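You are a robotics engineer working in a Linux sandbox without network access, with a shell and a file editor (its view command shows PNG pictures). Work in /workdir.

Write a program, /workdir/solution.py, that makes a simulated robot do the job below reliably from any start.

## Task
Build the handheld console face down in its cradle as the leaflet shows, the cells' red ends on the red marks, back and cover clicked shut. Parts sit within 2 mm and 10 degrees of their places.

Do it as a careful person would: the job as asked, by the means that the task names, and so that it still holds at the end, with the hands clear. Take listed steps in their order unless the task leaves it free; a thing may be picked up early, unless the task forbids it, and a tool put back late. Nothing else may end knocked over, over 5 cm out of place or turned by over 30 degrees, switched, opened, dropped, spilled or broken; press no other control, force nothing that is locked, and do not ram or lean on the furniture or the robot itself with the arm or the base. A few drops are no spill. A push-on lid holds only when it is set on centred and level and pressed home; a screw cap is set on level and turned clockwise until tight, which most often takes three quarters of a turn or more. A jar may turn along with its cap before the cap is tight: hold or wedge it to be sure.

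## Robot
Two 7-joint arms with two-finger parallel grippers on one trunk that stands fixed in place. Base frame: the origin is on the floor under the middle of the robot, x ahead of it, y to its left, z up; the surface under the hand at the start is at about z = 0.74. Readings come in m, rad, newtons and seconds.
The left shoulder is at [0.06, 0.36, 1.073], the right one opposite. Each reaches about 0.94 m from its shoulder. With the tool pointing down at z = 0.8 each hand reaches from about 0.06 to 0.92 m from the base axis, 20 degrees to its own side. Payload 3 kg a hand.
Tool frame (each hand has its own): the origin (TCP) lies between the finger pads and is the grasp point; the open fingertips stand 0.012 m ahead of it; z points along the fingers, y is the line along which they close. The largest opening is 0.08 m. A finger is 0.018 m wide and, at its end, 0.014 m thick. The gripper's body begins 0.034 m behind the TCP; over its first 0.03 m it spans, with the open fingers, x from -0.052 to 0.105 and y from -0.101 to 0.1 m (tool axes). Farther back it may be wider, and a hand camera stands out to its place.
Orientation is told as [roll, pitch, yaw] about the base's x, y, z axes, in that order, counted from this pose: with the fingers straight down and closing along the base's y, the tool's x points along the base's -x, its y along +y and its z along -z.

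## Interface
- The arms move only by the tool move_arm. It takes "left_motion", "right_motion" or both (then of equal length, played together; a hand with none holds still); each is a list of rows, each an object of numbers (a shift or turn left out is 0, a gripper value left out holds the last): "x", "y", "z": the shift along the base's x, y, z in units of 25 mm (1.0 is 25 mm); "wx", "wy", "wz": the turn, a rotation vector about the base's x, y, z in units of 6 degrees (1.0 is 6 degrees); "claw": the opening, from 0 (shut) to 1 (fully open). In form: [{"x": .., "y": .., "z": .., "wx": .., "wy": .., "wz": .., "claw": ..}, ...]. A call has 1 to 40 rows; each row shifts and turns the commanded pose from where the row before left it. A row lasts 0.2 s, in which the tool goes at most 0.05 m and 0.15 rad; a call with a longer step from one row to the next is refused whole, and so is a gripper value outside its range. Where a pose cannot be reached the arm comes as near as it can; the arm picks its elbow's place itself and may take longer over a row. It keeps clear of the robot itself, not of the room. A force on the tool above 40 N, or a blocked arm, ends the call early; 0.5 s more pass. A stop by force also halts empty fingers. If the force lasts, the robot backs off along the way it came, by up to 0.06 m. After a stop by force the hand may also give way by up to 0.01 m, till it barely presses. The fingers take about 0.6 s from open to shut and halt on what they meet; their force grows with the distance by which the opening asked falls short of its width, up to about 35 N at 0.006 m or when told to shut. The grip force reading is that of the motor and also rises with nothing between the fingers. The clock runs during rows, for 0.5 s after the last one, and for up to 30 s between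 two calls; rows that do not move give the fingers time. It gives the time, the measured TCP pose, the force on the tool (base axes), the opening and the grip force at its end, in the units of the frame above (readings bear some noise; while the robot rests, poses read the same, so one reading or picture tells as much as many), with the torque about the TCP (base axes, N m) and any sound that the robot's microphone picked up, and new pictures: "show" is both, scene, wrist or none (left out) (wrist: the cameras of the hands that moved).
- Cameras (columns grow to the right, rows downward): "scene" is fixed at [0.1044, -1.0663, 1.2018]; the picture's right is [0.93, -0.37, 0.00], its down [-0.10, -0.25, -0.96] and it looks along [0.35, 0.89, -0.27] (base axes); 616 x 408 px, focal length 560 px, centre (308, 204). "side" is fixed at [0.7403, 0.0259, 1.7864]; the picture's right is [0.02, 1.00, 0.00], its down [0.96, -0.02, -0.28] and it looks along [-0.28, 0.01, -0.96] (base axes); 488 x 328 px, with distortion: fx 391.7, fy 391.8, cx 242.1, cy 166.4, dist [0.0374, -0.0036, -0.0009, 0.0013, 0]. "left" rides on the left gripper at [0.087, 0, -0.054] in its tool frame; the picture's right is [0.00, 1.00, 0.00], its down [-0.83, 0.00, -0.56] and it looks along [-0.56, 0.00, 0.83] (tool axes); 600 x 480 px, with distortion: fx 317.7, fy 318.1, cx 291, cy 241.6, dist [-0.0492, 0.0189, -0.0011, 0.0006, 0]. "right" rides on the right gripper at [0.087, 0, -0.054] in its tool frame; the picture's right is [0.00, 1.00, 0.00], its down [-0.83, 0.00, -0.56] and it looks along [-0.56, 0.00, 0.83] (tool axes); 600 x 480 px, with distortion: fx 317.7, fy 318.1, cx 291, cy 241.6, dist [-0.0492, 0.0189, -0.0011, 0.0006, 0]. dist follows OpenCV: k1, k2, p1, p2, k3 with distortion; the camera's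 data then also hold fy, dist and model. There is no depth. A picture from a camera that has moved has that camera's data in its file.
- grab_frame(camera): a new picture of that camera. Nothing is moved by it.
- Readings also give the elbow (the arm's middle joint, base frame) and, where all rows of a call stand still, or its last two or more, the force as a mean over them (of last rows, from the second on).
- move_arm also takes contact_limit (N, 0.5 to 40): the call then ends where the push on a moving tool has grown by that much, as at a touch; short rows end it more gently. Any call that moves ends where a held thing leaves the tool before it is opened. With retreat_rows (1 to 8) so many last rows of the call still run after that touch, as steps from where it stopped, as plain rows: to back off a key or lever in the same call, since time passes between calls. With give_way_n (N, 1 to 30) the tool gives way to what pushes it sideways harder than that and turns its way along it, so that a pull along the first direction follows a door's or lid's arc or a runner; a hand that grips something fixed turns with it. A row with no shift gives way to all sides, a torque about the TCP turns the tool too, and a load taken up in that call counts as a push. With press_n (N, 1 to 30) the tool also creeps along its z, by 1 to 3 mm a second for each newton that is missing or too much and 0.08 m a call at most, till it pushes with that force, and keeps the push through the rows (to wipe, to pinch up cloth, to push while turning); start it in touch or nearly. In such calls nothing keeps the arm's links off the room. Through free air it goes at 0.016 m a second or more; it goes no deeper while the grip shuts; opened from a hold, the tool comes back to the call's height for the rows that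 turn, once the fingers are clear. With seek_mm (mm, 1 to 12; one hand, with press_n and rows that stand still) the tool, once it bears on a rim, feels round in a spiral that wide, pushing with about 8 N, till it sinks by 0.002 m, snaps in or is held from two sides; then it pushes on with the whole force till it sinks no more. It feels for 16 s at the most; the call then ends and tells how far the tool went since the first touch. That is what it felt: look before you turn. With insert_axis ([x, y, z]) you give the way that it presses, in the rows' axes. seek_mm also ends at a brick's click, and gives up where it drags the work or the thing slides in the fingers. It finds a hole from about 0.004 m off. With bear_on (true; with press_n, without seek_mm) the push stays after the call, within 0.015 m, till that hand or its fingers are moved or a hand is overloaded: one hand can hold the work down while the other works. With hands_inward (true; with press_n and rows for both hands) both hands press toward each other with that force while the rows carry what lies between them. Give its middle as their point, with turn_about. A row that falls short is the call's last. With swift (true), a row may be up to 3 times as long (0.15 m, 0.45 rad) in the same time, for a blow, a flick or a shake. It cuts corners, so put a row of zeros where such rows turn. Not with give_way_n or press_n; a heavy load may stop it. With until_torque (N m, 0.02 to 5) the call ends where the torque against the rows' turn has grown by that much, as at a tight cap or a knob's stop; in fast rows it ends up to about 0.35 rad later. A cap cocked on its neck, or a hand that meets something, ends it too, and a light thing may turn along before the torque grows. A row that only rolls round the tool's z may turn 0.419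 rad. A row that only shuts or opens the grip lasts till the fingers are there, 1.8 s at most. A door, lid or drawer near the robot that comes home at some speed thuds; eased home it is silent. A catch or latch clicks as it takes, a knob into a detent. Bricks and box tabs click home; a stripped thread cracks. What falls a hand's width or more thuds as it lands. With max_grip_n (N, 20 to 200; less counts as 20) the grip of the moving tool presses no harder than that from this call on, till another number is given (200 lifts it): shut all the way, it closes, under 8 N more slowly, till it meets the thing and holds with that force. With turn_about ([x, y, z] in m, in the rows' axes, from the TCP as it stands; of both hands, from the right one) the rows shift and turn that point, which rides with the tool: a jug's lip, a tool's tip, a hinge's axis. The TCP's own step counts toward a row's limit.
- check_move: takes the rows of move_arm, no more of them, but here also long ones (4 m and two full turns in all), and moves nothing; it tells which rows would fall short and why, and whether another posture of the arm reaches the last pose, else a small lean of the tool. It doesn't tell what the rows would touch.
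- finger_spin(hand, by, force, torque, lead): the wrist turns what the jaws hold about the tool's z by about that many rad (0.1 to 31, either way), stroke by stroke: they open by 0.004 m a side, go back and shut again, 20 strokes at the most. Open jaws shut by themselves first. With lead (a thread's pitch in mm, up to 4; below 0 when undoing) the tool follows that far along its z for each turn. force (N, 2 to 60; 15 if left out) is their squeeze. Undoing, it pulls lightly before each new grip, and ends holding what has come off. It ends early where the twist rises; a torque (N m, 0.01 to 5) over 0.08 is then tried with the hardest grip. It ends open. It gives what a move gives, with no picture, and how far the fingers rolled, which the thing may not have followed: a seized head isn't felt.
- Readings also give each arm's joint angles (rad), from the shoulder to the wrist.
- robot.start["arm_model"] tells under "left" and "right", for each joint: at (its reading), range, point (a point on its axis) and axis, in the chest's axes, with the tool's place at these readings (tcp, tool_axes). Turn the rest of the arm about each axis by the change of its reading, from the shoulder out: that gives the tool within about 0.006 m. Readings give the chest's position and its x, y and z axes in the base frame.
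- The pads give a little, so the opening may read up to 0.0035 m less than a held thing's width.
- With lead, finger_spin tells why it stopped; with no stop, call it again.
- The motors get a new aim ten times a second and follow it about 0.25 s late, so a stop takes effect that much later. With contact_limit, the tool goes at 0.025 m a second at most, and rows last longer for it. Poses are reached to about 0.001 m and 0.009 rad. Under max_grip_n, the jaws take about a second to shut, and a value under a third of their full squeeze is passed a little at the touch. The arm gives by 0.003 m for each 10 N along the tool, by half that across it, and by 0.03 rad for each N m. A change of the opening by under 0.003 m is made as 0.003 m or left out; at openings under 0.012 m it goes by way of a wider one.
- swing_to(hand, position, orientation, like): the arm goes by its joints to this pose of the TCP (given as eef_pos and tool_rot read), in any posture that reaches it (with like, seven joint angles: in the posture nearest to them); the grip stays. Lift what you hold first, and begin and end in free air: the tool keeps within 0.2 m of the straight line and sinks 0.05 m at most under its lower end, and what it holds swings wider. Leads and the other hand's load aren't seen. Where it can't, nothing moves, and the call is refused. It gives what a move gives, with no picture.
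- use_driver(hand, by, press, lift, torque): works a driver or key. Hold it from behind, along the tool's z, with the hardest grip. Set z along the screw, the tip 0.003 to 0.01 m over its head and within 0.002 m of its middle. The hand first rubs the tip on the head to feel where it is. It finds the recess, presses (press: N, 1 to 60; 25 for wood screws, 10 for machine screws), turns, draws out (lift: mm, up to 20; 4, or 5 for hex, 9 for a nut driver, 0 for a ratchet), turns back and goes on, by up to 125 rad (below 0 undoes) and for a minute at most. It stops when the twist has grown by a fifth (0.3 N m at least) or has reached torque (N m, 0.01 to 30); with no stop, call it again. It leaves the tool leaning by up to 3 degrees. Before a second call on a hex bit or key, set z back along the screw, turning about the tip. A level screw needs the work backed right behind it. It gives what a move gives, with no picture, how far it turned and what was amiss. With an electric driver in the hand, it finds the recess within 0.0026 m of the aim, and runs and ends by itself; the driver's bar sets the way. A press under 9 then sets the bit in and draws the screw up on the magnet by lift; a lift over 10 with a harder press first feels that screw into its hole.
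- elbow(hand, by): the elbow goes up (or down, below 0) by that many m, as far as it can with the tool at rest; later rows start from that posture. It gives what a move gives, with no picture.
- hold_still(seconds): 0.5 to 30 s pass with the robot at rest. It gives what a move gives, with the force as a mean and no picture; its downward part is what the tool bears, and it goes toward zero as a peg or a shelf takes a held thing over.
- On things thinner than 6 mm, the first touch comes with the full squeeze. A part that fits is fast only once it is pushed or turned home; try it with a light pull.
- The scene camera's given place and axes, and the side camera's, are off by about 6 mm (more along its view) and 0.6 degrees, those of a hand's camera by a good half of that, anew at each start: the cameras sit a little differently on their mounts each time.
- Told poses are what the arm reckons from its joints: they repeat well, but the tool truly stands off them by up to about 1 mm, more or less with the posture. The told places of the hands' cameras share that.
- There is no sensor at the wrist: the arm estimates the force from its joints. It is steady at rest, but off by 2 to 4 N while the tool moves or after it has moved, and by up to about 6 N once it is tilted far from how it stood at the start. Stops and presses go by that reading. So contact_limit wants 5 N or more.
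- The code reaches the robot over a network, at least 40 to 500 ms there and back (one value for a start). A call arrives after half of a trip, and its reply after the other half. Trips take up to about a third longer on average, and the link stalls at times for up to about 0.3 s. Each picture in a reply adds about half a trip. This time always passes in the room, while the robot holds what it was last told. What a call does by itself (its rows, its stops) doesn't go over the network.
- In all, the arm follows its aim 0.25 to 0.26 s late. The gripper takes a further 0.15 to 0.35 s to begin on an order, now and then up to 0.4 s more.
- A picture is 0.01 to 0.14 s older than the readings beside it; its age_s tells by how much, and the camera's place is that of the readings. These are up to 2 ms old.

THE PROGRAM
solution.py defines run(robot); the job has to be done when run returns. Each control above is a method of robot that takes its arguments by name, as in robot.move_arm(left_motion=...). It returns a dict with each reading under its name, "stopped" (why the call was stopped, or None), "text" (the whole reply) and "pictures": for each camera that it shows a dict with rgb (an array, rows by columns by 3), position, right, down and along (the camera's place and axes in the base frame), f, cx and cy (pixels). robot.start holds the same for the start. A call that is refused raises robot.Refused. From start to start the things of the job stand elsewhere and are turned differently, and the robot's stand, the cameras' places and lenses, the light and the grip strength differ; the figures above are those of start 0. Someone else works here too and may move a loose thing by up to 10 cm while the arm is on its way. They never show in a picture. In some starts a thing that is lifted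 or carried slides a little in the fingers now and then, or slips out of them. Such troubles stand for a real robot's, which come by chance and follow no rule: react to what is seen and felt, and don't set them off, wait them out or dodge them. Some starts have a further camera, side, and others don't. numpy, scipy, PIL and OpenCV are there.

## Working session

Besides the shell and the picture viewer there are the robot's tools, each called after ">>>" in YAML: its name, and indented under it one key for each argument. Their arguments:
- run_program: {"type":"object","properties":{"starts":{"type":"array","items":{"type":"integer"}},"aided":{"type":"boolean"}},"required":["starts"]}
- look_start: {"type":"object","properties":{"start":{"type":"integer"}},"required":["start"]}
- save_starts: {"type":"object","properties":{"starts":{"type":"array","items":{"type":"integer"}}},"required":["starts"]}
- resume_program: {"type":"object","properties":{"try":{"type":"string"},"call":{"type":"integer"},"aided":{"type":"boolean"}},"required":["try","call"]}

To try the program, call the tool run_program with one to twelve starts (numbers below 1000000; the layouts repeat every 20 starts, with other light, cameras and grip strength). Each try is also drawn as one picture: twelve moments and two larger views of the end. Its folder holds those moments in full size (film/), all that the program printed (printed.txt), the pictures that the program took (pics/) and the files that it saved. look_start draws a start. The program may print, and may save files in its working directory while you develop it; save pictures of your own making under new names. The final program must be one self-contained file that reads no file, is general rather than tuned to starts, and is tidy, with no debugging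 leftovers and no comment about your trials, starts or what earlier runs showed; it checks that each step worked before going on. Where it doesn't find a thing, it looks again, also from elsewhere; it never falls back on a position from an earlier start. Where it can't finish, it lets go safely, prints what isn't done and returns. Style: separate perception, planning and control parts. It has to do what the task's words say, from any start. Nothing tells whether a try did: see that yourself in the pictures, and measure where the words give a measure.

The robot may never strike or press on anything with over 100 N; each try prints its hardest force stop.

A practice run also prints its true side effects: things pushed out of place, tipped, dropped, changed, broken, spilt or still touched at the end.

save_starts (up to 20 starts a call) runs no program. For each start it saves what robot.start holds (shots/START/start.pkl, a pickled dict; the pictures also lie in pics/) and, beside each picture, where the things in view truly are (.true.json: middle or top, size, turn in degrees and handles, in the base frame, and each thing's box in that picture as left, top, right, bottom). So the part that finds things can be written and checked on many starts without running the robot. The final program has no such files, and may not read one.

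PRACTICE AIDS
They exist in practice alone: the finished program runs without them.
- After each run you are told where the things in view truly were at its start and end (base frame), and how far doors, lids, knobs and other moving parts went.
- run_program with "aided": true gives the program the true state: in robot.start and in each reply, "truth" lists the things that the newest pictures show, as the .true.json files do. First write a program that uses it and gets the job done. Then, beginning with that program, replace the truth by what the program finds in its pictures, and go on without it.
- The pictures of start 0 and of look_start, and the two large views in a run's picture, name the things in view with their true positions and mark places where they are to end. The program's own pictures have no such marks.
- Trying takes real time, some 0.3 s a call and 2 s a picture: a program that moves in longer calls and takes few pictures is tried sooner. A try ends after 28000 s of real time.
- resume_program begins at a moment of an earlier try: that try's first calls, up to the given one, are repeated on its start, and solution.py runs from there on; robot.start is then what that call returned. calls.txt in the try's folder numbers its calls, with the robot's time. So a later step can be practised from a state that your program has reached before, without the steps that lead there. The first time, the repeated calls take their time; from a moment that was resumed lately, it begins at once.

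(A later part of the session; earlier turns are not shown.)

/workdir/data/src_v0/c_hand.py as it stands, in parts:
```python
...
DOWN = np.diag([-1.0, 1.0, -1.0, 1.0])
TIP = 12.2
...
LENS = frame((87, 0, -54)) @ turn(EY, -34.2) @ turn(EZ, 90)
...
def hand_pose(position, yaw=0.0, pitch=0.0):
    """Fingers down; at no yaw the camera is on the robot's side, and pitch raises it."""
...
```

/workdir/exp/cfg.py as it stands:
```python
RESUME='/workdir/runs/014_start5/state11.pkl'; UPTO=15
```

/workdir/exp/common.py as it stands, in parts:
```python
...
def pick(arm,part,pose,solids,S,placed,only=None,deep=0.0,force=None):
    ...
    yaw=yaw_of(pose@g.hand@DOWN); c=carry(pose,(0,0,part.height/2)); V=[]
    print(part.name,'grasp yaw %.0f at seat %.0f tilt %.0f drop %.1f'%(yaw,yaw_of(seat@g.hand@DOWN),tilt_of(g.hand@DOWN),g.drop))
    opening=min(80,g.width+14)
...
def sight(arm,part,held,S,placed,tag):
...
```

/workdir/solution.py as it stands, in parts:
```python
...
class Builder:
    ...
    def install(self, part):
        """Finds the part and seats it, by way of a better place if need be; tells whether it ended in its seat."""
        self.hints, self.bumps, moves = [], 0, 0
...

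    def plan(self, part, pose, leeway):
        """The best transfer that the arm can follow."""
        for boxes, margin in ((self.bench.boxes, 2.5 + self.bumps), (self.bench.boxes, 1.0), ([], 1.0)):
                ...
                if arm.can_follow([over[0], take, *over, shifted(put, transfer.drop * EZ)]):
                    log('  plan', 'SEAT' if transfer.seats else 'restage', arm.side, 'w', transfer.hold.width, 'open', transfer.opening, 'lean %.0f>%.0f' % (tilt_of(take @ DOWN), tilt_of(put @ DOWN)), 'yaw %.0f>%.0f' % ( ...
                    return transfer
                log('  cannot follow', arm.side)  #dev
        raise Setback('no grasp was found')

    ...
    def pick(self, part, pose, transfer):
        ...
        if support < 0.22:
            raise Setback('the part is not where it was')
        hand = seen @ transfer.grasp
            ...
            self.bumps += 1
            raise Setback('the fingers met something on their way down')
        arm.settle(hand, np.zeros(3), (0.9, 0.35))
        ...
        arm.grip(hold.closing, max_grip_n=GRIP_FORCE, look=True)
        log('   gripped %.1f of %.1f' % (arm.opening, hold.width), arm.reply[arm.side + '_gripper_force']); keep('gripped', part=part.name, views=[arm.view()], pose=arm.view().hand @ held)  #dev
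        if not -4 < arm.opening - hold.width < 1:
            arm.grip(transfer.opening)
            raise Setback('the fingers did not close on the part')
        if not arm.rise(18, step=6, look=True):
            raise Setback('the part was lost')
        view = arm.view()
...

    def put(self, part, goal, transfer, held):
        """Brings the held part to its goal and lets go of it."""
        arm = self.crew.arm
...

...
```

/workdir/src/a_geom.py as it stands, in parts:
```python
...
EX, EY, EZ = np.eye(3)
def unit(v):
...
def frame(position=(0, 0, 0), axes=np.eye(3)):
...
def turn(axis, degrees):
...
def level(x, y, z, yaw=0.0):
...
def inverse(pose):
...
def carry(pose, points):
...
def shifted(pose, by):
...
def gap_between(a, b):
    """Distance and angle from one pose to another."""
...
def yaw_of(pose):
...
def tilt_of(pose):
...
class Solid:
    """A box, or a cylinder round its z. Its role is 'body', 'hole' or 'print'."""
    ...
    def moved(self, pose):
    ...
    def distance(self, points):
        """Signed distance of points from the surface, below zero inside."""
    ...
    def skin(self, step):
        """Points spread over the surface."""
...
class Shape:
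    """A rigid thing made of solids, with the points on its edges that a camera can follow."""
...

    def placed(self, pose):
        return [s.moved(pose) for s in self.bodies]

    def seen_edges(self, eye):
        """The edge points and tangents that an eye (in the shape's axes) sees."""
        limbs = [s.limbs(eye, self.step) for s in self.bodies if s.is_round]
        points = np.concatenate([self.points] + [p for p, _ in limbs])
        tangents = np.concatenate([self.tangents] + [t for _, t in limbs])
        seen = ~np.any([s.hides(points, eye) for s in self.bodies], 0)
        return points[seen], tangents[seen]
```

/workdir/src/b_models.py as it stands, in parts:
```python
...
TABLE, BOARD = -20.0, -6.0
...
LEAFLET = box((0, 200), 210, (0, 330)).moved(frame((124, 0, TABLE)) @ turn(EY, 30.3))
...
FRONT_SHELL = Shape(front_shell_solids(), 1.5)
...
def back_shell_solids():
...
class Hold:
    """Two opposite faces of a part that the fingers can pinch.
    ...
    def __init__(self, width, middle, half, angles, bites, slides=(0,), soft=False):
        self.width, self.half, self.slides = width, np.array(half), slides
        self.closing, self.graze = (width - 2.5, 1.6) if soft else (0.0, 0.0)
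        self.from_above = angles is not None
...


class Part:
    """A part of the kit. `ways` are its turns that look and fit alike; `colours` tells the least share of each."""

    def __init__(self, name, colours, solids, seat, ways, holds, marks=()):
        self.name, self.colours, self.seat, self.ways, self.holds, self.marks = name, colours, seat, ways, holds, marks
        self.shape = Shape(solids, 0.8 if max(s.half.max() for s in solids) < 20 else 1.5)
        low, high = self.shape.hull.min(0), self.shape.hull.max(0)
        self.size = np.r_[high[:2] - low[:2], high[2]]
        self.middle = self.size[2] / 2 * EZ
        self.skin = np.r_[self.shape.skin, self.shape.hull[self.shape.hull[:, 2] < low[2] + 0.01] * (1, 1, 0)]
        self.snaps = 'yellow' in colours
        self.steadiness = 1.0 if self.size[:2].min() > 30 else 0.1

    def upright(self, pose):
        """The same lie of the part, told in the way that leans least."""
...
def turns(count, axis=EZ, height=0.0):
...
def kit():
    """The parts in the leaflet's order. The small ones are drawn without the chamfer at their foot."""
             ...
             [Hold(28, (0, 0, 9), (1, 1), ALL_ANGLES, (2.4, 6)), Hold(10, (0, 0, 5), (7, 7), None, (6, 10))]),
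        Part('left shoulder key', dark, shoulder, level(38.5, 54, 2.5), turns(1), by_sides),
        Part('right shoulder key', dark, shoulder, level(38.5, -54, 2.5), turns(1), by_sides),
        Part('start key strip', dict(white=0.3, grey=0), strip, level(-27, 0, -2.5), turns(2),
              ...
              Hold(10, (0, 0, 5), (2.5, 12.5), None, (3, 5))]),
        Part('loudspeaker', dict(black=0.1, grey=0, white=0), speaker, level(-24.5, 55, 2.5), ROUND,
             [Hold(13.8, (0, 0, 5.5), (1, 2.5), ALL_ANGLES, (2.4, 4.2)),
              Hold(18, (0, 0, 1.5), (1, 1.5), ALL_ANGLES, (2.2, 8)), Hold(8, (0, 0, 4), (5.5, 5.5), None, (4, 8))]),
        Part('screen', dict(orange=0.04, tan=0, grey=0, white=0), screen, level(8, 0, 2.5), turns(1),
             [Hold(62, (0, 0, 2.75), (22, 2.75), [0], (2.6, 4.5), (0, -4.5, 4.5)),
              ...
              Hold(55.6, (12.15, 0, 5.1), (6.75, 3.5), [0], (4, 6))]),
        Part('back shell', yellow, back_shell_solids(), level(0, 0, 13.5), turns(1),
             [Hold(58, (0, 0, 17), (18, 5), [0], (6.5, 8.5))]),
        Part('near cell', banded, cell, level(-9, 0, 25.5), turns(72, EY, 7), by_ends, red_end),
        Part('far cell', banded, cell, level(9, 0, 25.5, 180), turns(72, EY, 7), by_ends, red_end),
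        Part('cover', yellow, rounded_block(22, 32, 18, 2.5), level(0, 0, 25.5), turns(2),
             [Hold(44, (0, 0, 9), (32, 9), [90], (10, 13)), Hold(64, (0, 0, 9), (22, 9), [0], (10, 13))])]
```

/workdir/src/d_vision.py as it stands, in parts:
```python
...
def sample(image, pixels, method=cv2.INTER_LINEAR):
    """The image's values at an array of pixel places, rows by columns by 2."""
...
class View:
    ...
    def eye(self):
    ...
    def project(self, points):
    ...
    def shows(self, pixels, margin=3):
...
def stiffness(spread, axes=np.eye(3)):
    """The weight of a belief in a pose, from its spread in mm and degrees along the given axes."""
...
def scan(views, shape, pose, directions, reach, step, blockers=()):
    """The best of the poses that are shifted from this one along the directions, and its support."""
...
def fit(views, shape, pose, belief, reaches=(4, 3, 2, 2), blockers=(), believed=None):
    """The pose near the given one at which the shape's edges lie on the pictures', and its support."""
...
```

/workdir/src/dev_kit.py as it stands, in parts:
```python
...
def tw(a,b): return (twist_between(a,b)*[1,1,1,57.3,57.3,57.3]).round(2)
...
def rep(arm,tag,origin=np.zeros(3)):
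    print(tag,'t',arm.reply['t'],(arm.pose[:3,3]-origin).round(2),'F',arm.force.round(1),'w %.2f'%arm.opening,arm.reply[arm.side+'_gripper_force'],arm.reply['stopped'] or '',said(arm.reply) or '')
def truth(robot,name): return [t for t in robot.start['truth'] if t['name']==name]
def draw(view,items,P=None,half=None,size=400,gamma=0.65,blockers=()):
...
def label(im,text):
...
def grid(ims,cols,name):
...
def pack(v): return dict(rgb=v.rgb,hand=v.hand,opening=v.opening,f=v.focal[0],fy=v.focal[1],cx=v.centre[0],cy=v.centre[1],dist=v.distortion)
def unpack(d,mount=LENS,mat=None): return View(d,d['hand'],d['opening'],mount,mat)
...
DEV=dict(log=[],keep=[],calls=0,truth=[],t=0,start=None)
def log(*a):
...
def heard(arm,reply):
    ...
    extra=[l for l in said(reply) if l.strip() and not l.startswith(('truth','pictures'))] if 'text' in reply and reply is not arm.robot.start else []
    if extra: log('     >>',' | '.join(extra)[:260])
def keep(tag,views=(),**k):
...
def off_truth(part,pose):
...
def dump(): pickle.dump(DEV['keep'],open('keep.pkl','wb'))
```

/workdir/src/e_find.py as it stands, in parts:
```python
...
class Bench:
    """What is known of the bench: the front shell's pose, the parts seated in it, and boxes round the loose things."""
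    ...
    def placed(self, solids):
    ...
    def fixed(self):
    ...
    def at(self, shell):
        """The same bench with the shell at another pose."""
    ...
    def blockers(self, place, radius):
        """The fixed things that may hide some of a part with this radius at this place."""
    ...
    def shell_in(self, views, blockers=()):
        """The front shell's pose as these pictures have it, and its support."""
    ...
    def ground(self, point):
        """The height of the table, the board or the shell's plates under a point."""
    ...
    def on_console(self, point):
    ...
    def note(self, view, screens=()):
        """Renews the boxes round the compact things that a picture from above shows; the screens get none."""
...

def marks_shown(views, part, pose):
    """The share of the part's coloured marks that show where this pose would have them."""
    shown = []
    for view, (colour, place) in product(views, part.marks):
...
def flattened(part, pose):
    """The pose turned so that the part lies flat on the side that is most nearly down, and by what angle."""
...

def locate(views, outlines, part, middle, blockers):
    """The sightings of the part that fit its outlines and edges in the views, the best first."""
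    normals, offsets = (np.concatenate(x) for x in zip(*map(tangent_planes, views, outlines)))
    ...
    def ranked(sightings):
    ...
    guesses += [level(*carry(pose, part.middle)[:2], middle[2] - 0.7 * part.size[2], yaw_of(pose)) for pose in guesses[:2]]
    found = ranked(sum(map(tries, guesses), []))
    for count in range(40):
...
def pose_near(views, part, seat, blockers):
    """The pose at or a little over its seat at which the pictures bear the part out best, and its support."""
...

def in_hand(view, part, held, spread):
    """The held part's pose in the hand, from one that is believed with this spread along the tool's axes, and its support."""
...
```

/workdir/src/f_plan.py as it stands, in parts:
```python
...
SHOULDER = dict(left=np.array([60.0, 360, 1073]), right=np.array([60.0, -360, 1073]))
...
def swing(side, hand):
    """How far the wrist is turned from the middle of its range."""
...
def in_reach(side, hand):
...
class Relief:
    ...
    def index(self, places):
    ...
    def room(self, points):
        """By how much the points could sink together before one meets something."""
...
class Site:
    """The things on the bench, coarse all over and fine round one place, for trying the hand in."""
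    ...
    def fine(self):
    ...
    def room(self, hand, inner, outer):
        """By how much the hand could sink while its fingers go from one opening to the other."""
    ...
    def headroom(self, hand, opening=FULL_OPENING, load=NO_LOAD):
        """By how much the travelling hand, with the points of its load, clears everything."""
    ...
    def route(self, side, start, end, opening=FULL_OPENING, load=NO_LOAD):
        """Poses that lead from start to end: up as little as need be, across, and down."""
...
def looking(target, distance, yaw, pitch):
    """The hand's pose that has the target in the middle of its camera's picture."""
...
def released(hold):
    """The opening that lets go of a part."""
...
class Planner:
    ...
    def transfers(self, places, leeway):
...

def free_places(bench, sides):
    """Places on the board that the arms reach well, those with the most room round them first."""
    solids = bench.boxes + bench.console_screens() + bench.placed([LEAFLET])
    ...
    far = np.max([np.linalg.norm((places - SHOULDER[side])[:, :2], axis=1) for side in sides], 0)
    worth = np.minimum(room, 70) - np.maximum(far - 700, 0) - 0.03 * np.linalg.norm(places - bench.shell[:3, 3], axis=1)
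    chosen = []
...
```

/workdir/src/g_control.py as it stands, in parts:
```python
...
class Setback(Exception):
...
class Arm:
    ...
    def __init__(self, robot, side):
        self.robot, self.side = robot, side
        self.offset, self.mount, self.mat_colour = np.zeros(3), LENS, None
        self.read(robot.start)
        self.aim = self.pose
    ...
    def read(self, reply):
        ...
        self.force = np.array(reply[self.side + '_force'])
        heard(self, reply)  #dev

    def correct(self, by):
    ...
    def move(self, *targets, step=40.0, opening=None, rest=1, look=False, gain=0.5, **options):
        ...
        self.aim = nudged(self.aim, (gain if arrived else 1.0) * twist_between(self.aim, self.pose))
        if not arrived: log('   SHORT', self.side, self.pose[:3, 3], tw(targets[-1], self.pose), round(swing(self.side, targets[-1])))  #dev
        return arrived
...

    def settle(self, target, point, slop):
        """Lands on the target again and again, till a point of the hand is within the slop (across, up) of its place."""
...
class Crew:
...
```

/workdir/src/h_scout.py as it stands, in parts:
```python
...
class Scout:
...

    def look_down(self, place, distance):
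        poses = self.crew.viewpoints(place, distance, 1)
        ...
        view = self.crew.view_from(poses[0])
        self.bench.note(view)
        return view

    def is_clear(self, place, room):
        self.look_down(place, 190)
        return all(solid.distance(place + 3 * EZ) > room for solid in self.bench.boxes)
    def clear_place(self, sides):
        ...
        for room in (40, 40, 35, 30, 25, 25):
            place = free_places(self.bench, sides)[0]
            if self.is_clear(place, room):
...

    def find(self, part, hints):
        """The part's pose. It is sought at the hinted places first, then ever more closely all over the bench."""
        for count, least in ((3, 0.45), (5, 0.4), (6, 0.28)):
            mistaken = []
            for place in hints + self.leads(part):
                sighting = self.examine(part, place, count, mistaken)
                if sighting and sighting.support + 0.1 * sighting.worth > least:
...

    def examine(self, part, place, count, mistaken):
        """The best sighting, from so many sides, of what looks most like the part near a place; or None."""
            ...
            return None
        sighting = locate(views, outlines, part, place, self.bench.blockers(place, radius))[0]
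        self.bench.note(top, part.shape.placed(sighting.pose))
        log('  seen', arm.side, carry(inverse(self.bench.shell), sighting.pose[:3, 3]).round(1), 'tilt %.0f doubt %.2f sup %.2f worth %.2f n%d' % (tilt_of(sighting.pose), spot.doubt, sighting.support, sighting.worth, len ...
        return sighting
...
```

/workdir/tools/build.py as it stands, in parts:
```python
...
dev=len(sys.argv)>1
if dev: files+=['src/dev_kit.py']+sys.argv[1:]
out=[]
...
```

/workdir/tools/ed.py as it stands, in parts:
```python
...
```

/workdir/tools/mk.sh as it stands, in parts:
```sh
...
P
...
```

```bash
cd /workdir && export OMP_NUM_THREADS=1; sed -n '/BLUE/,/RED/p' runs/014_start9/log.txt | cut -c1-130; cat > tools/v3.py <<'E'
from kv import *
p=KIT['blue key']; ims=[]
for k in kept('014_start9'):
    if k['t']<330 and (k['tag'] in('check','shell') and k['t']>180 or k['tag'] in('down','released') and k['part']=='blue key'):
        B=bench_of(k); V=views(k); S=k.get('shell',B.shell); seat=S@p.seat
        q,s=pose_near(V,p,seat,B.at(S).placed(FRONT_SHELL.bodies))
        print(k['tag'],k['t'],tw(seat,q),round(s,2),[(t['centre'],t['tilt']) for t in k['truth'] if t['name']=='round key' and abs(t['centre'][1]-.137)<.005 or t['name']=='front shell'])
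        ims.append(label(draw(V[0],[],carry(seat,(0,0,8)),16,330),k['tag']))
grid(ims[:8],4,'kv')
E
cd tools; python3 v3.py
```

```text
 135.9 BLUE KEY
 146.2   seen right [-182.3  110.5   -6. ] tilt 0 doubt 0.10 sup 0.58 worth 3.46 n3 TRUE [0.8 0.1 0.3] tilt 0
 146.2   plan SEAT right w 13 open 22 lean 0>0 yaw 138>127 drop 3.2 tcp [ 0.   0.  19.8]  
 152.4    shell [ 0.03 -0.17  0.46 -0.14  0.09  0.07] 0.57
 157.2    refined [ 0.08  0.18  0.01 -0.    0.   -0.  ] 0.60
 162.3    settle 1 [-0.   -0.29  0.29] [0.03 0.2  0.17]
 164.3    gripped 12.0 of 13.0 18.8
 166.0    lifted [ 0.01  0.05 -0.03 -0.02 -0.27  0.  ] 0.60 12.0
 169.1    hover [ 0.07 -0.21 -0.09  0.96 -0.5   0.  ] 0.46 12.0 entry 8.6
 170.4    settle 1 [0.02 0.   0.22] [-0.37 -0.11 -0.17]
 172.0    down [-0.01 -0.37  3.19  0.05 -0.   -0.17] [-3.2 -2.8 -0.6]
 183.6   CHECK [-1.76  0.22 -0.22] [1.4 1.3 0.1] 0.80 TRUE [-1.4 -0.1  0.3] tilt 0
 183.6 RED KEY
down 172.0 [-0.17 -0.54  3.65 -0.06  0.7   0.  ] 0.42 [([0.585, 0.137, 0.767], 1), ([0.587, 0.091, 0.77], 0)]
released 173.7 [-0.54 -0.26  0.56  0.86  2.12 -0.  ] 0.26 [([0.583, 0.137, 0.763], 0), ([0.587, 0.091, 0.77], 0)]
check 183.6 [-1.88  0.34 -0.22  1.38  1.28  0.07] 0.8 [([0.583, 0.137, 0.763], 0), ([0.587, 0.091, 0.77], 0)]
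shell 200.4 [-0.47 -0.14  0.01 -0.44  0.65  0.01] 0.2 [([0.583, 0.137, 0.763], 0), ([0.587, 0.091, 0.77], 0)]
check 231.4 [-0.14 -0.85  0.78 -5.58 -2.33 -0.07] 0.66 [([0.584, 0.137, 0.763], 0), ([0.587, 0.091, 0.77], 0)]
shell 247.3 [-0.36 -0.16 -0.04  0.33  0.1   0.  ] 0.73 [([0.584, 0.137, 0.763], 0), ([0.587, 0.091, 0.77], 0)]
check 278.4 [-0.21  0.37 -0.41  0.59 -0.21  0.  ] 0.75 [([0.584, 0.137, 0.763], 0), ([0.587, 0.091, 0.77], 0)]
shell 299.1 [-0.75 -0.51 -0.13 -2.29 -0.2   0.  ] 0.69 [([0.584, 0.137, 0.763], 0), ([0.587, 0.091, 0.77], 0)]
```

```bash
cd /workdir && export OMP_NUM_THREADS=1; cat > tools/v4.py <<'E'
from lib import *
C=cal(); ims=[]
for s in ST:
    D=load(s); S,m,mat=C[s,'right']; L=S@frame((124,0,TABLE))@turn(EY,30.3)
    u,w=np.meshgrid(np.linspace(210,-210,330),np.linspace(330,0,260)); P=carry(L,np.stack([0*u,u,w],-1))
    best=None
    for d in D['over']+D['survey']+D['cal']['right']+D['cal']['left']:
        v=unpack(d,*C[s,d['side']][1:]); px=v.project(P); ok=v.shows(px)&(((P-v.eye)@v.pose[:3,2])>50)
        sc=ok.mean()*(-unit(P[130,165]-v.eye)@L[:3,0]*-1)
        if best is None or sc>best[0]: best=(sc,sample(v.rgb,px)*ok[...,None])
    ims.append(label(np.ascontiguousarray(best[1][:,:,::-1]),s))
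grid(ims[:12],4,'kv')
E
cd tools; python3 v4.py; ls ../shots | wc -l; ls ../shots/5/pics
```

```text
20
000_left.json
000_left.png
000_left.true.json
000_right.json
000_right.png
000_right.true.json
000_scene.json
000_scene.png
000_scene.true.json
000_side.json
000_side.png
000_side.true.json
```

View /workdir/view/kv.png

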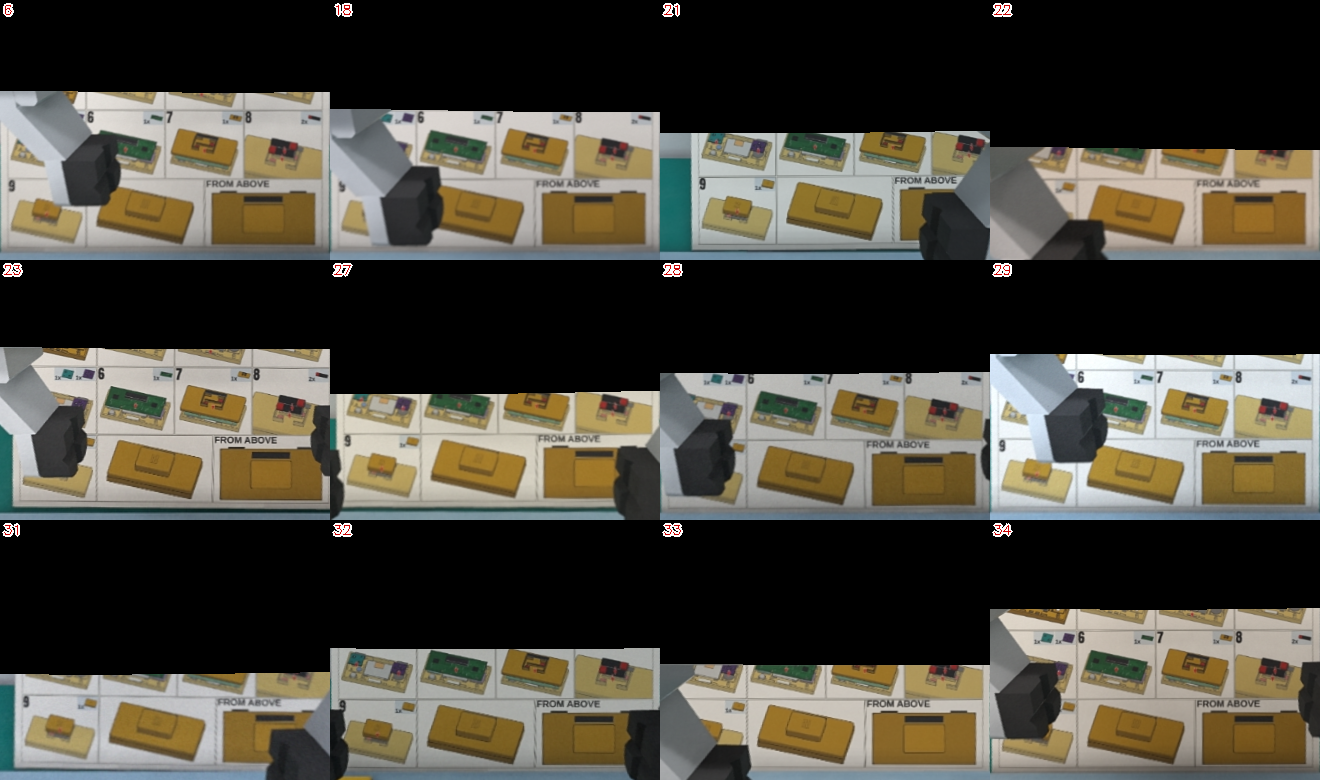

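```bash
cd /workdir && cat > src/i_job.py <<'E'
from h_scout import *

# ======================================================================
# Control: the job.
# ======================================================================

TABLE_HEIGHT = 740.0
GRIP_FORCE, TOUCH_FORCE, HARDEST_PRESS = 20, 7, 30


class Fitter:
    """Gets one part into its seat. `place` and `expected` tell where and how it should be lying."""

    def __init__(self, scout, part):
        self.scout, self.crew, self.bench, self.part = scout, scout.crew, scout.bench, part
        self.place = self.expected = None
        self.moves = self.bumps = 0
        self.clicked = False

    def install(self):
        """Finds the part and seats it, by way of a better place if need be; tells whether it ended in its seat."""
        for _ in range(20):
            try:
                pose = self.scout.find(self.part, self.place, self.expected)
                if pose is None:
                    return False
                self.expect(pose)
                if self.is_near_seat(inverse(self.bench.shell @ self.part.seat) @ pose, self.part.lodges):
                    if self.finish():
                        return True
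                transfer = self.plan(pose)
                self.carry_out(pose, transfer)
                if transfer.seats and self.finish():
                    return True
            except Setback as setback:
                log('  SETBACK', setback)  #dev
                self.crew.arm.rise(20)
        return False

    def expect(self, pose):
        self.place, self.expected = carry(pose, self.part.middle), pose

    def plan(self, pose):
        """The best transfer that the arm can follow."""
        bench, leeway = self.bench, 1.5 + 2 * max(0, self.moves - 1)
        for boxes, margin in ((bench.boxes, 2.5 + self.bumps), (bench.boxes, 1.0), ([], 1.0)):
            planner = Planner(bench, self.part, pose, self.crew.arm.side, boxes, margin)
            for transfer in islice(planner.transfers(lambda: free_places(bench, SHOULDER, self.place), leeway), 12):
                arm = self.crew.use(transfer.side)
                take, put = pose @ transfer.grasp, bench.shell @ transfer.goal @ transfer.grasp
                over = [shifted(hand, 40 * EZ) for hand in (take, put)]
                if arm.can_follow([over[0], take, *over, shifted(put, transfer.drop * EZ)]):
                    log('  plan', 'SEAT' if transfer.seats else 'restage', arm.side, 'w', transfer.hold.width, 'open', transfer.opening, 'lean %.0f>%.0f' % (tilt_of(take @ DOWN), tilt_of(put @ DOWN)), 'yaw %.0f>%.0f' % (yaw_of(take @ DOWN), yaw_of(put @ DOWN)), 'drop %.1f' % transfer.drop, 'tcp', transfer.grasp[:3, 3].round(1), 'noboxes' * (boxes is not self.bench.boxes), 'tight' * (margin < 2))  #dev
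                    return transfer
                log('  cannot follow', arm.side)  #dev
        raise Setback('no grasp was found')

    def carry_out(self, pose, transfer):
        part, shell = self.part, self.bench.shell
        if transfer.seats:
            views = self.scout.close_pair(shifted(shell @ transfer.goal @ transfer.grasp, transfer.drop * EZ), part.shape.placed(pose))
            shell, support = self.bench.shell_in(views, part.shape.placed(pose))
            log('   shell', tw(self.bench.shell, shell), '%.2f' % support); keep('shell', part=part.name, views=views, shell=shell)  #dev
        elif not self.scout.is_clear(carry(shell @ transfer.goal, part.middle), part.shape.radius + 5, part.shape.placed(pose)):
            raise Setback('the place is taken')
        self.crew.use(transfer.side)
        pose, held = self.pick(pose, transfer)
        self.moves += 1
        try:
            self.put(shell @ transfer.goal, transfer, held)
        except Setback:
            if self.is_holding(transfer.hold):
                self.put_back(pose, transfer.hold, held)
            raise

    def is_holding(self, hold):
        arm = self.crew.arm
        return -4.5 < arm.opening - hold.width < 1.5 and 'left the tool' not in (arm.reply['stopped'] or '')

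    def carry_along(self, route, held, step):
        arm = self.crew.arm
        if not arm.move(*route, step=step, look=True):
            self.expect(arm.pose @ held)
            self.place[2], self.expected = self.bench.ground(self.place) + self.part.middle[2], None
            raise Setback('the part was lost')

    def pick(self, pose, transfer):
        """Takes the part and lifts it; gives the pose in which it lay and its pose in the hand."""
        arm, part, hold = self.crew.arm, self.part, transfer.hold
        views = self.scout.close_pair(pose @ transfer.grasp, part.shape.placed(pose))
        before = pose  #dev
        pose, support = fit(views, part.shape, pose, stiffness((1.5, 1.5, 0.03, 0.03, 0.03, 1)), (5, 4, 3, 2, 2, 2),
                            self.bench.blockers(self.place, part.shape.radius))
        log('   refined', tw(before, pose), '%.2f' % support); keep('pair', part=part.name, views=views, pose=pose, before=before)  #dev
        if support < 0.22:
            raise Setback('the part is not where it was')
        hand = pose @ transfer.grasp
        arm.move(shifted(hand, (arm.aim[2, 3] - hand[2, 3]) * EZ), opening=transfer.opening, rest=4)
        if not arm.move(hand, step=2, contact_limit=TOUCH_FORCE):
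            self.bumps += 1
            raise Setback('the fingers met something on their way down')
        arm.settle(hand, np.zeros(3), (0.9, 0.35))
        held = shifted(inverse(transfer.grasp), carry(inverse(arm.pose), hand[:3, 3]) * (1, 0, 1))
        arm.grip(hold.closing, max_grip_n=GRIP_FORCE)
        log('   gripped %.1f of %.1f' % (arm.opening, hold.width), arm.reply[arm.side + '_gripper_force']); keep('gripped', part=part.name, views=[arm.view()], pose=arm.view().hand @ held)  #dev
        if not self.is_holding(hold):
            arm.grip(transfer.opening)
            raise Setback('the fingers did not close on the part')
        self.scout.emptied.append(self.place)
        self.carry_along([shifted(arm.aim, 18 * EZ)], held, 6)
        view = arm.view()
        seen, support = as_gripped(view, part, hold, held)
        log('   lifted', tw(held, seen), '%.2f' % support, '%.1f' % arm.opening); keep('lifted', part=part.name, views=[view], pose=view.hand @ seen, held=held)  #dev
        return pose, seen

    def put(self, goal, transfer, held):
        """Brings the held part to its goal and lets go of it."""
        arm, part, hold = self.crew.arm, self.part, transfer.hold
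        site, hand = Site(self.bench.fixed(), goal[:3, 3]), goal @ inverse(held)
        drop = max(transfer.seats * part.lodges, -site.room(hand, hold.width, released(hold)), 0)
        entry = max(drop, 0.3 - site.fine.room(carry(goal, part.skin)))
        self.carry_along(self.crew.route(arm.aim, shifted(hand, (entry + 5) * EZ), arm.opening, carry(held, part.skin[::3])), held, 25)
        view = arm.view()
        seen, support = as_carried(view, part, hold, held)
        log('   hover', tw(held, seen), '%.2f' % support, '%.1f' % arm.opening, 'entry %.1f drop %.1f' % (entry, drop)); keep('hover', part=part.name, views=[view], pose=view.hand @ seen, held=held)  #dev
        if transfer.seats and slid(part, held, seen):
            raise Setback('the part has slid in the fingers')
        self.expect(goal)
        if transfer.seats:
            arm.settle(shifted(hand, entry * EZ), held[:3, 3], (0.25, 0.4))
        if entry > drop + 0.5 or not transfer.seats:
            arm.move(shifted(hand, drop * EZ), step=1.5, contact_limit=TOUCH_FORCE)
        log('   down', tw(hand, arm.pose), arm.force); keep('down', part=part.name, views=[arm.view()], pose=arm.view().hand @ held)  #dev
        if transfer.seats and arm.pose[2, 3] > hand[2, 3] + drop + 2:
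            raise Setback('the part did not go in')
        self.let_go(hold)

    def put_back(self, pose, hold, held):
        """Sets the held part down where it lay, or on the board if that was in the console."""
        arm, part = self.crew.arm, self.part
        if self.bench.on_console(pose[:3, 3]):
            place = free_places(self.bench, [arm.side], self.place)[0]
            pose = shifted(pose, place - np.r_[carry(pose, part.middle)[:2], carry(pose, part.skin)[:, 2].min()])
        hand = pose @ inverse(held)
        self.carry_along(self.crew.route(arm.aim, shifted(hand, 14 * EZ), arm.opening, carry(held, part.skin[::3])), held, 25)
        arm.move(hand, step=1.5, contact_limit=TOUCH_FORCE)
        self.expect(pose)
        self.let_go(hold)

    def let_go(self, hold):
        self.crew.arm.grip(released(hold))
        self.crew.arm.rise(20)

    def is_near_seat(self, error, lodging):
        """Whether a pose, told from the seat, is that of a part in its seat or lodged over it by up to that height."""
        x, y, z = carry(error, self.part.middle) - self.part.middle
        angle = min(gap_between(np.eye(4), error @ way)[1] for way in self.part.ways)
        return np.hypot(x, y) < 2 and -1.5 < z < lodging + 1.3 and angle < 8

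    def finish(self):
        """Checks that the part is in its seat, having pushed it home if it is one that clicks."""
        for lodging in (self.part.lodges, 0)[:1 + bool(self.part.lodges)]:
            if self.part.lodges and not lodging:
                self.press()
            error, support = self.scout.seat_sighting(self.part)
            log('  CHECK', (carry(error, self.part.middle) - self.part.middle).round(2), tw(np.eye(4), error)[3:].round(1), '%.2f' % support, off_truth(self.part, self.bench.shell @ self.part.seat))  #dev
            if support < 0.3 or not self.is_near_seat(error, lodging):
                log('  NOT SEATED')  #dev
                return False
        return self.clicked or not self.part.lodges

    def press(self):
        """Pushes on the part with shut fingertips, ever harder till it clicks."""
        arm, part = self.crew.arm, self.part
        top = carry(self.bench.shell @ part.seat, (part.crown + part.lodges + TIP) * EZ)
        hands = [hand_pose(top, yaw_of(self.bench.shell) + yaw) for yaw in (0, 180)]
        hand = min(hands, key=lambda pose: abs(swing(arm.side, pose)))
        self.crew.go(shifted(hand, 15 * EZ))
        arm.move(shifted(hand, 6 * EZ), step=3, opening=0, rest=4)
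        clicks = arm.clicks
        arm.move(shifted(hand, -2 * EZ), step=1.5, contact_limit=TOUCH_FORCE)
        for force in (12, 24, HARDEST_PRESS):
            if arm.clicks == clicks:
                arm.play([{}] * 10, press_n=force)
                log('   pressed', force, tw(hand, arm.pose)[:3], arm.force)  #dev
        arm.back_off(25)
        self.clicked |= arm.clicks > clicks
E
python3 - <<'E'
import sys; sys.path.insert(0,'/workdir/tools')
from ed import sub
sub('src/b_models.py','''`colours` tells the least share of each."""

    def __init__(self, name, colours, solids, seat, ways, holds, marks=()):
        self.name, self.colours, self.seat, self.ways, self.holds, self.marks = name, colours, seat, ways, holds, marks
''','''`colours` tells the least share of each.

    One that clicks `lodges` so high over its seat till it is pushed, at its middle, where it is `crown` high.
    """

    def __init__(self, name, colours, solids, seat, ways, holds, marks=(), lodges=0.0, crown=0.0):
        self.name, self.colours, self.seat, self.ways, self.holds, self.marks = name, colours, seat, ways, holds, marks
        self.lodges, self.crown = lodges, crown
''')
sub('src/b_models.py',"        self.snaps = 'yellow' in colours\n","")
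sub('src/b_models.py',"back_shell_solids(), level(0, 0, 13.5), turns(1),\n             [Hold(58, (0, 0, 17), (18, 5), [0], (6.5, 8.5))]),","back_shell_solids(), level(0, 0, 14.3), turns(1),\n             [Hold(58, (0, 0, 17), (18, 5), [0], (6.5, 8.5))], lodges=1.2, crown=18.7),")
sub('src/b_models.py',"level(-9, 0, 25.5), turns(72, EY, 7), by_ends, red_end)","level(-9, 0, 26.3), turns(72, EY, 7), by_ends, red_end, lodges=5.6, crown=14)")
sub('src/b_models.py',"level(9, 0, 25.5, 180), turns(72, EY, 7), by_ends, red_end)","level(9, 0, 26.3, 180), turns(72, EY, 7), by_ends, red_end, lodges=5.6, crown=14)")
sub('src/b_models.py',"level(0, 0, 25.5), turns(2)","level(0, 0, 26.1), turns(2)")
sub('src/b_models.py',"[0], (10, 13))])]","[0], (10, 13))],\n             lodges=1.2, crown=18)]")
sub('src/b_models.py',"level(-24.5, 55, 2.5)","level(-24.5, 55, 3.3)")
sub('src/b_models.py',"level(8, 0, 2.5)","level(8, 0, 3.3)")
sub('src/b_models.py',"level(38.5, 54, 2.5)","level(38.5, 54, 2.7)")
sub('src/b_models.py',"level(38.5, -54, 2.5)","level(38.5, -54, 2.7)")
sub('src/b_models.py',"        self.closing, self.graze =","        self.soft = soft\n        self.closing, self.graze =")
sub('src/e_find.py','''def locate(views, outlines, part, middle, blockers):
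    """The sightings of the part that fit its outlines and edges in the views, the best first."""''','''def locate(views, outlines, part, middle, blockers, expected=None):
    """The sightings of the part that fit its outlines and edges in the views, the best first."""''')
sub('src/e_find.py','''marks_shown(views, part, pose)
        return Sighting''','''marks_shown(views, part, pose)
        likely += expected is not None and part.angle_between(expected, pose) < 50
        return Sighting''')
sub('src/e_find.py','''    found = ranked(sum(map(tries, guesses), []))''','''    if expected is not None:
        flat = flattened(part, expected)[0]
        guesses.append(shifted(flat, carry(guesses[0], part.middle) - carry(flat, part.middle)))
    found = ranked(sum(map(tries, guesses), []))''')
sub('src/b_models.py','''    def upright(self, pose):''','''    def angle_between(self, a, b):
        """The least turn from one lie of the part to another."""
        likeness = np.einsum('ij,wij->w', a[:3, :3], b[:3, :3] @ self.ways[:, :3, :3]).max()
        return np.degrees(np.arccos(min(1.0, (likeness - 1) / 2)))

    def upright(self, pose):''')
sub('src/i_job.py','''        angle = min(gap_between(np.eye(4), error @ way)[1] for way in self.part.ways)
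        return np.hypot(x, y) < 2 and -1.5 < z < lodging + 1.3 and angle < 8''','''        return np.hypot(x, y) < 2 and -1.5 < z < lodging + 1.3 and self.part.angle_between(np.eye(4), error) < 9''')
t=open('/workdir/src/e_find.py').read(); t=t[:t.index('def in_hand(')]+'''def in_hand(view, part, hold, held, directions, reach, spread):
    """The held part's pose in the hand and its support, sought along these axes of the tool round the supposed pose."""
    shape, axes = part.shape, view.hand[:3, :3]
    if hold.soft:
        shape = shape.squeezed(held[1, :3], view.opening / hold.width)
    pose = scan([view], shape, view.hand @ held, np.array(directions) @ axes.T, reach, 0.4)[0]
    pose, support = fit([view], shape, pose, stiffness(spread, axes), (3, 3, 2, 2, 2, 2))
    return inverse(view.hand) @ pose, support


def as_gripped(view, part, hold, held):
    """Closing fingers draw a part in a little, but don't move it across their pads."""
    return in_hand(view, part, hold, held, [EZ], 4, (0.1, 0.3, 1, 0.7, 0.7, 0.7))


def as_carried(view, part, hold, held):
    """One picture shows well how a part has moved across the line of sight."""
    across = unit(np.cross(EY, carry(held, part.middle) - LENS[:3, 3]))
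    return in_hand(view, part, hold, held, [across], 8, (0.5, 0.5, 0.5, 2, 2, 2))


def slid(part, held, seen):
    return np.linalg.norm(carry(seen, part.shape.hull) - carry(held, part.shape.hull), axis=1).mean() > 0.9
'''; open('/workdir/src/e_find.py','w').write(t)
sub('src/a_geom.py','''    def placed(self, pose):
        return [s.moved(pose) for s in self.bodies]
''','''    def placed(self, pose):
        return [s.moved(pose) for s in self.bodies]

    def squeezed(self, direction, share):
        """The shape with a share of its size along one of its axes."""
        scale = 1 - (1 - share) * np.round(direction) ** 2
        return Shape([Solid(frame(s.pose[:3, 3] * scale), s.half * (1 if s.is_round else scale), s.is_round, s.role)
                      for s in self.solids], self.step)
''')
sub('src/f_plan.py','''def free_places(bench, sides):
    """Places on the board that the arms reach well, those with the most room round them first."""''','''def free_places(bench, sides, near):
    """Places on the board that the arms reach well, those with the most room and nearest to a point first."""''')
sub('src/f_plan.py','''    worth = np.minimum(room, 70) - np.maximum(far - 700, 0) - 0.03 * np.linalg.norm(places - bench.shell[:3, 3], axis=1)''','''    way = sum(np.linalg.norm(places - point, axis=1) for point in (bench.shell[:3, 3], near))
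    worth = np.minimum(room, 70) - np.maximum(far - 700, 0) - 0.02 * way''')
sub('src/h_scout.py','free_places(self.bench, sides)[0]','free_places(self.bench, sides, self.bench.shell[:3, 3])[0]')
sub('src/h_scout.py','''    def look_down(self, place, distance):''','''    def look_down(self, place, distance, screens=()):''')
sub('src/h_scout.py','''        self.bench.note(view)
        return view''','''        self.bench.note(view, screens)
        return view''')
sub('src/h_scout.py','''    def is_clear(self, place, room):
        self.look_down(place, 190)''','''    def is_clear(self, place, room, screens=()):
        self.look_down(place, 190, screens)''')
sub('src/h_scout.py','''    def find(self, part, hints):
        """The part's pose. It is sought at the hinted places first, then ever more closely all over the bench."""''','''    def find(self, part, likely_place, expected):
        """The part's pose, or None. It is sought at its likely place first, then ever more closely all over the bench."""''')
sub('src/h_scout.py','''            for place in hints + self.leads(part):
                sighting = self.examine(part, place, count, mistaken)''','''            for place in [likely_place] * (likely_place is not None) + self.leads(part):
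                sighting = self.examine(part, place, expected if place is likely_place else None, count, mistaken)''')
sub('src/h_scout.py','def examine(self, part, place, count, mistaken):','def examine(self, part, place, expected, count, mistaken):')
sub('src/h_scout.py','self.bench.blockers(place, radius))[0]','self.bench.blockers(place, radius), expected)[0]')
sub('src/h_scout.py','place=place)  #dev','place=place, expected=expected)  #dev')
sub('src/g_control.py','''        self.offset, self.mount, self.mat_colour = np.zeros(3), LENS, None
''','''        self.offset, self.mount, self.mat_colour, self.clicks = np.zeros(3), LENS, None, 0
''')
sub('src/g_control.py','''        heard(self, reply)  #dev
''','''        self.clicks += any(word in str(reply.get('heard')) for word in ('snap', 'click'))
        heard(self, reply)  #dev
''')
sub('src/g_control.py','''    def settle(self''','''    def back_off(self, by):
        """Rises after a press, which leaves the arm's order unknown."""
        self.play([{'z': by / 4 / 25}] * 4 + [{}])
        self.aim = self.pose

    def settle(self''')
sub('src/g_control.py',"round(swing(self.side, targets[-1])))  #dev","round(swing(self.side, targets[-1])), self.reply[self.side + '_joint angles'])  #dev")
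sub('src/dev_kit.py',"    if extra: log(","    if 'heard' in reply.get('text',''): log('     keys',[k for k in reply if not k.startswith(('left','right','chest'))],reply.get('heard'))\n    if extra: log(")
E
cat > exp/j1.py <<'E'
def save_state(sc,k):
    pickle.dump(dict(k=k,t=DEV['t'],arms={s:(a.mount,a.offset,a.mat_colour) for s,a in sc.crew.arms.items()},side=sc.crew.arm.side,shell=sc.bench.shell,boxes=[(x.pose,x.half) for x in sc.bench.boxes],
        emptied=sc.emptied,overview=[dict(pack(v),rgb=cv2.imencode('.png',v.rgb)[1],mount=inverse(v.hand)@v.pose,mat=v.mat_colour) for v in sc.overview]),open('state%d.pkl'%k,'wb'))
def load_state(sc,f,parts):
    D=pickle.load(open(f,'rb'))
    for s,(m,o,c) in D['arms'].items(): a=sc.crew.arms[s]; a.mount,a.mat_colour=m,c; a.correct(o)
    sc.crew.arm=sc.crew.arms[D['side']]; sc.bench.shell=D['shell']; sc.bench.boxes=[Solid(p,h) for p,h in D['boxes']]; sc.bench.seated=parts[:D['k']]; sc.emptied=D['emptied']
    sc.overview=[unpack(dict(v,rgb=cv2.imdecode(v['rgb'],1)),v['mount'],v['mat']) for v in D['overview']]
def run(robot):
    import traceback
    crew=Crew(robot,TABLE_HEIGHT); sc=Scout(crew); bench=DEV['bench']=crew.bench; parts=kit()
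    try:
        if RESUME: load_state(sc,RESUME,parts)
        else:
            sc.get_bearings()
            keep('leaflet',views=[crew.view_from(looking(carry(bench.shell,(260,0,210)),270,0,-12))])
            sc.survey()
        for k in range(len(bench.seated),UPTO):
            log(parts[k].name.upper()); save_state(sc,k)
            if not Fitter(sc,parts[k]).install(): log('GAVE UP'); break
            bench.seated.append(parts[k])
        crew.use('left' if crew.arm.side=='right' else 'right')
    except Exception: log(traceback.format_exc())
    dump(); print(len(bench.seated),'parts, t',DEV['t'],'setbacks',sum('SETBACK' in l for l in DEV['log']))
E
tools/mk.sh 015_start5 14; cd tools;  python3 - <<'E'
from lib import *
S=level(587,-9,760); B=Bench(S); h=looking(carry(S,(260,0,210)),270,0,-12); print(h[:3,3],Site(B.fixed()).headroom(h),in_reach('left',h), LEAFLET.distance(np.array([260,0,210.])))
E
```

```text
runs/015_start5 ['469 1088.1 s move_arm']
built 1842 lines
[ 748.45   -9.   1122.15] 279.1298198186822 True -1.3804414050665201
```

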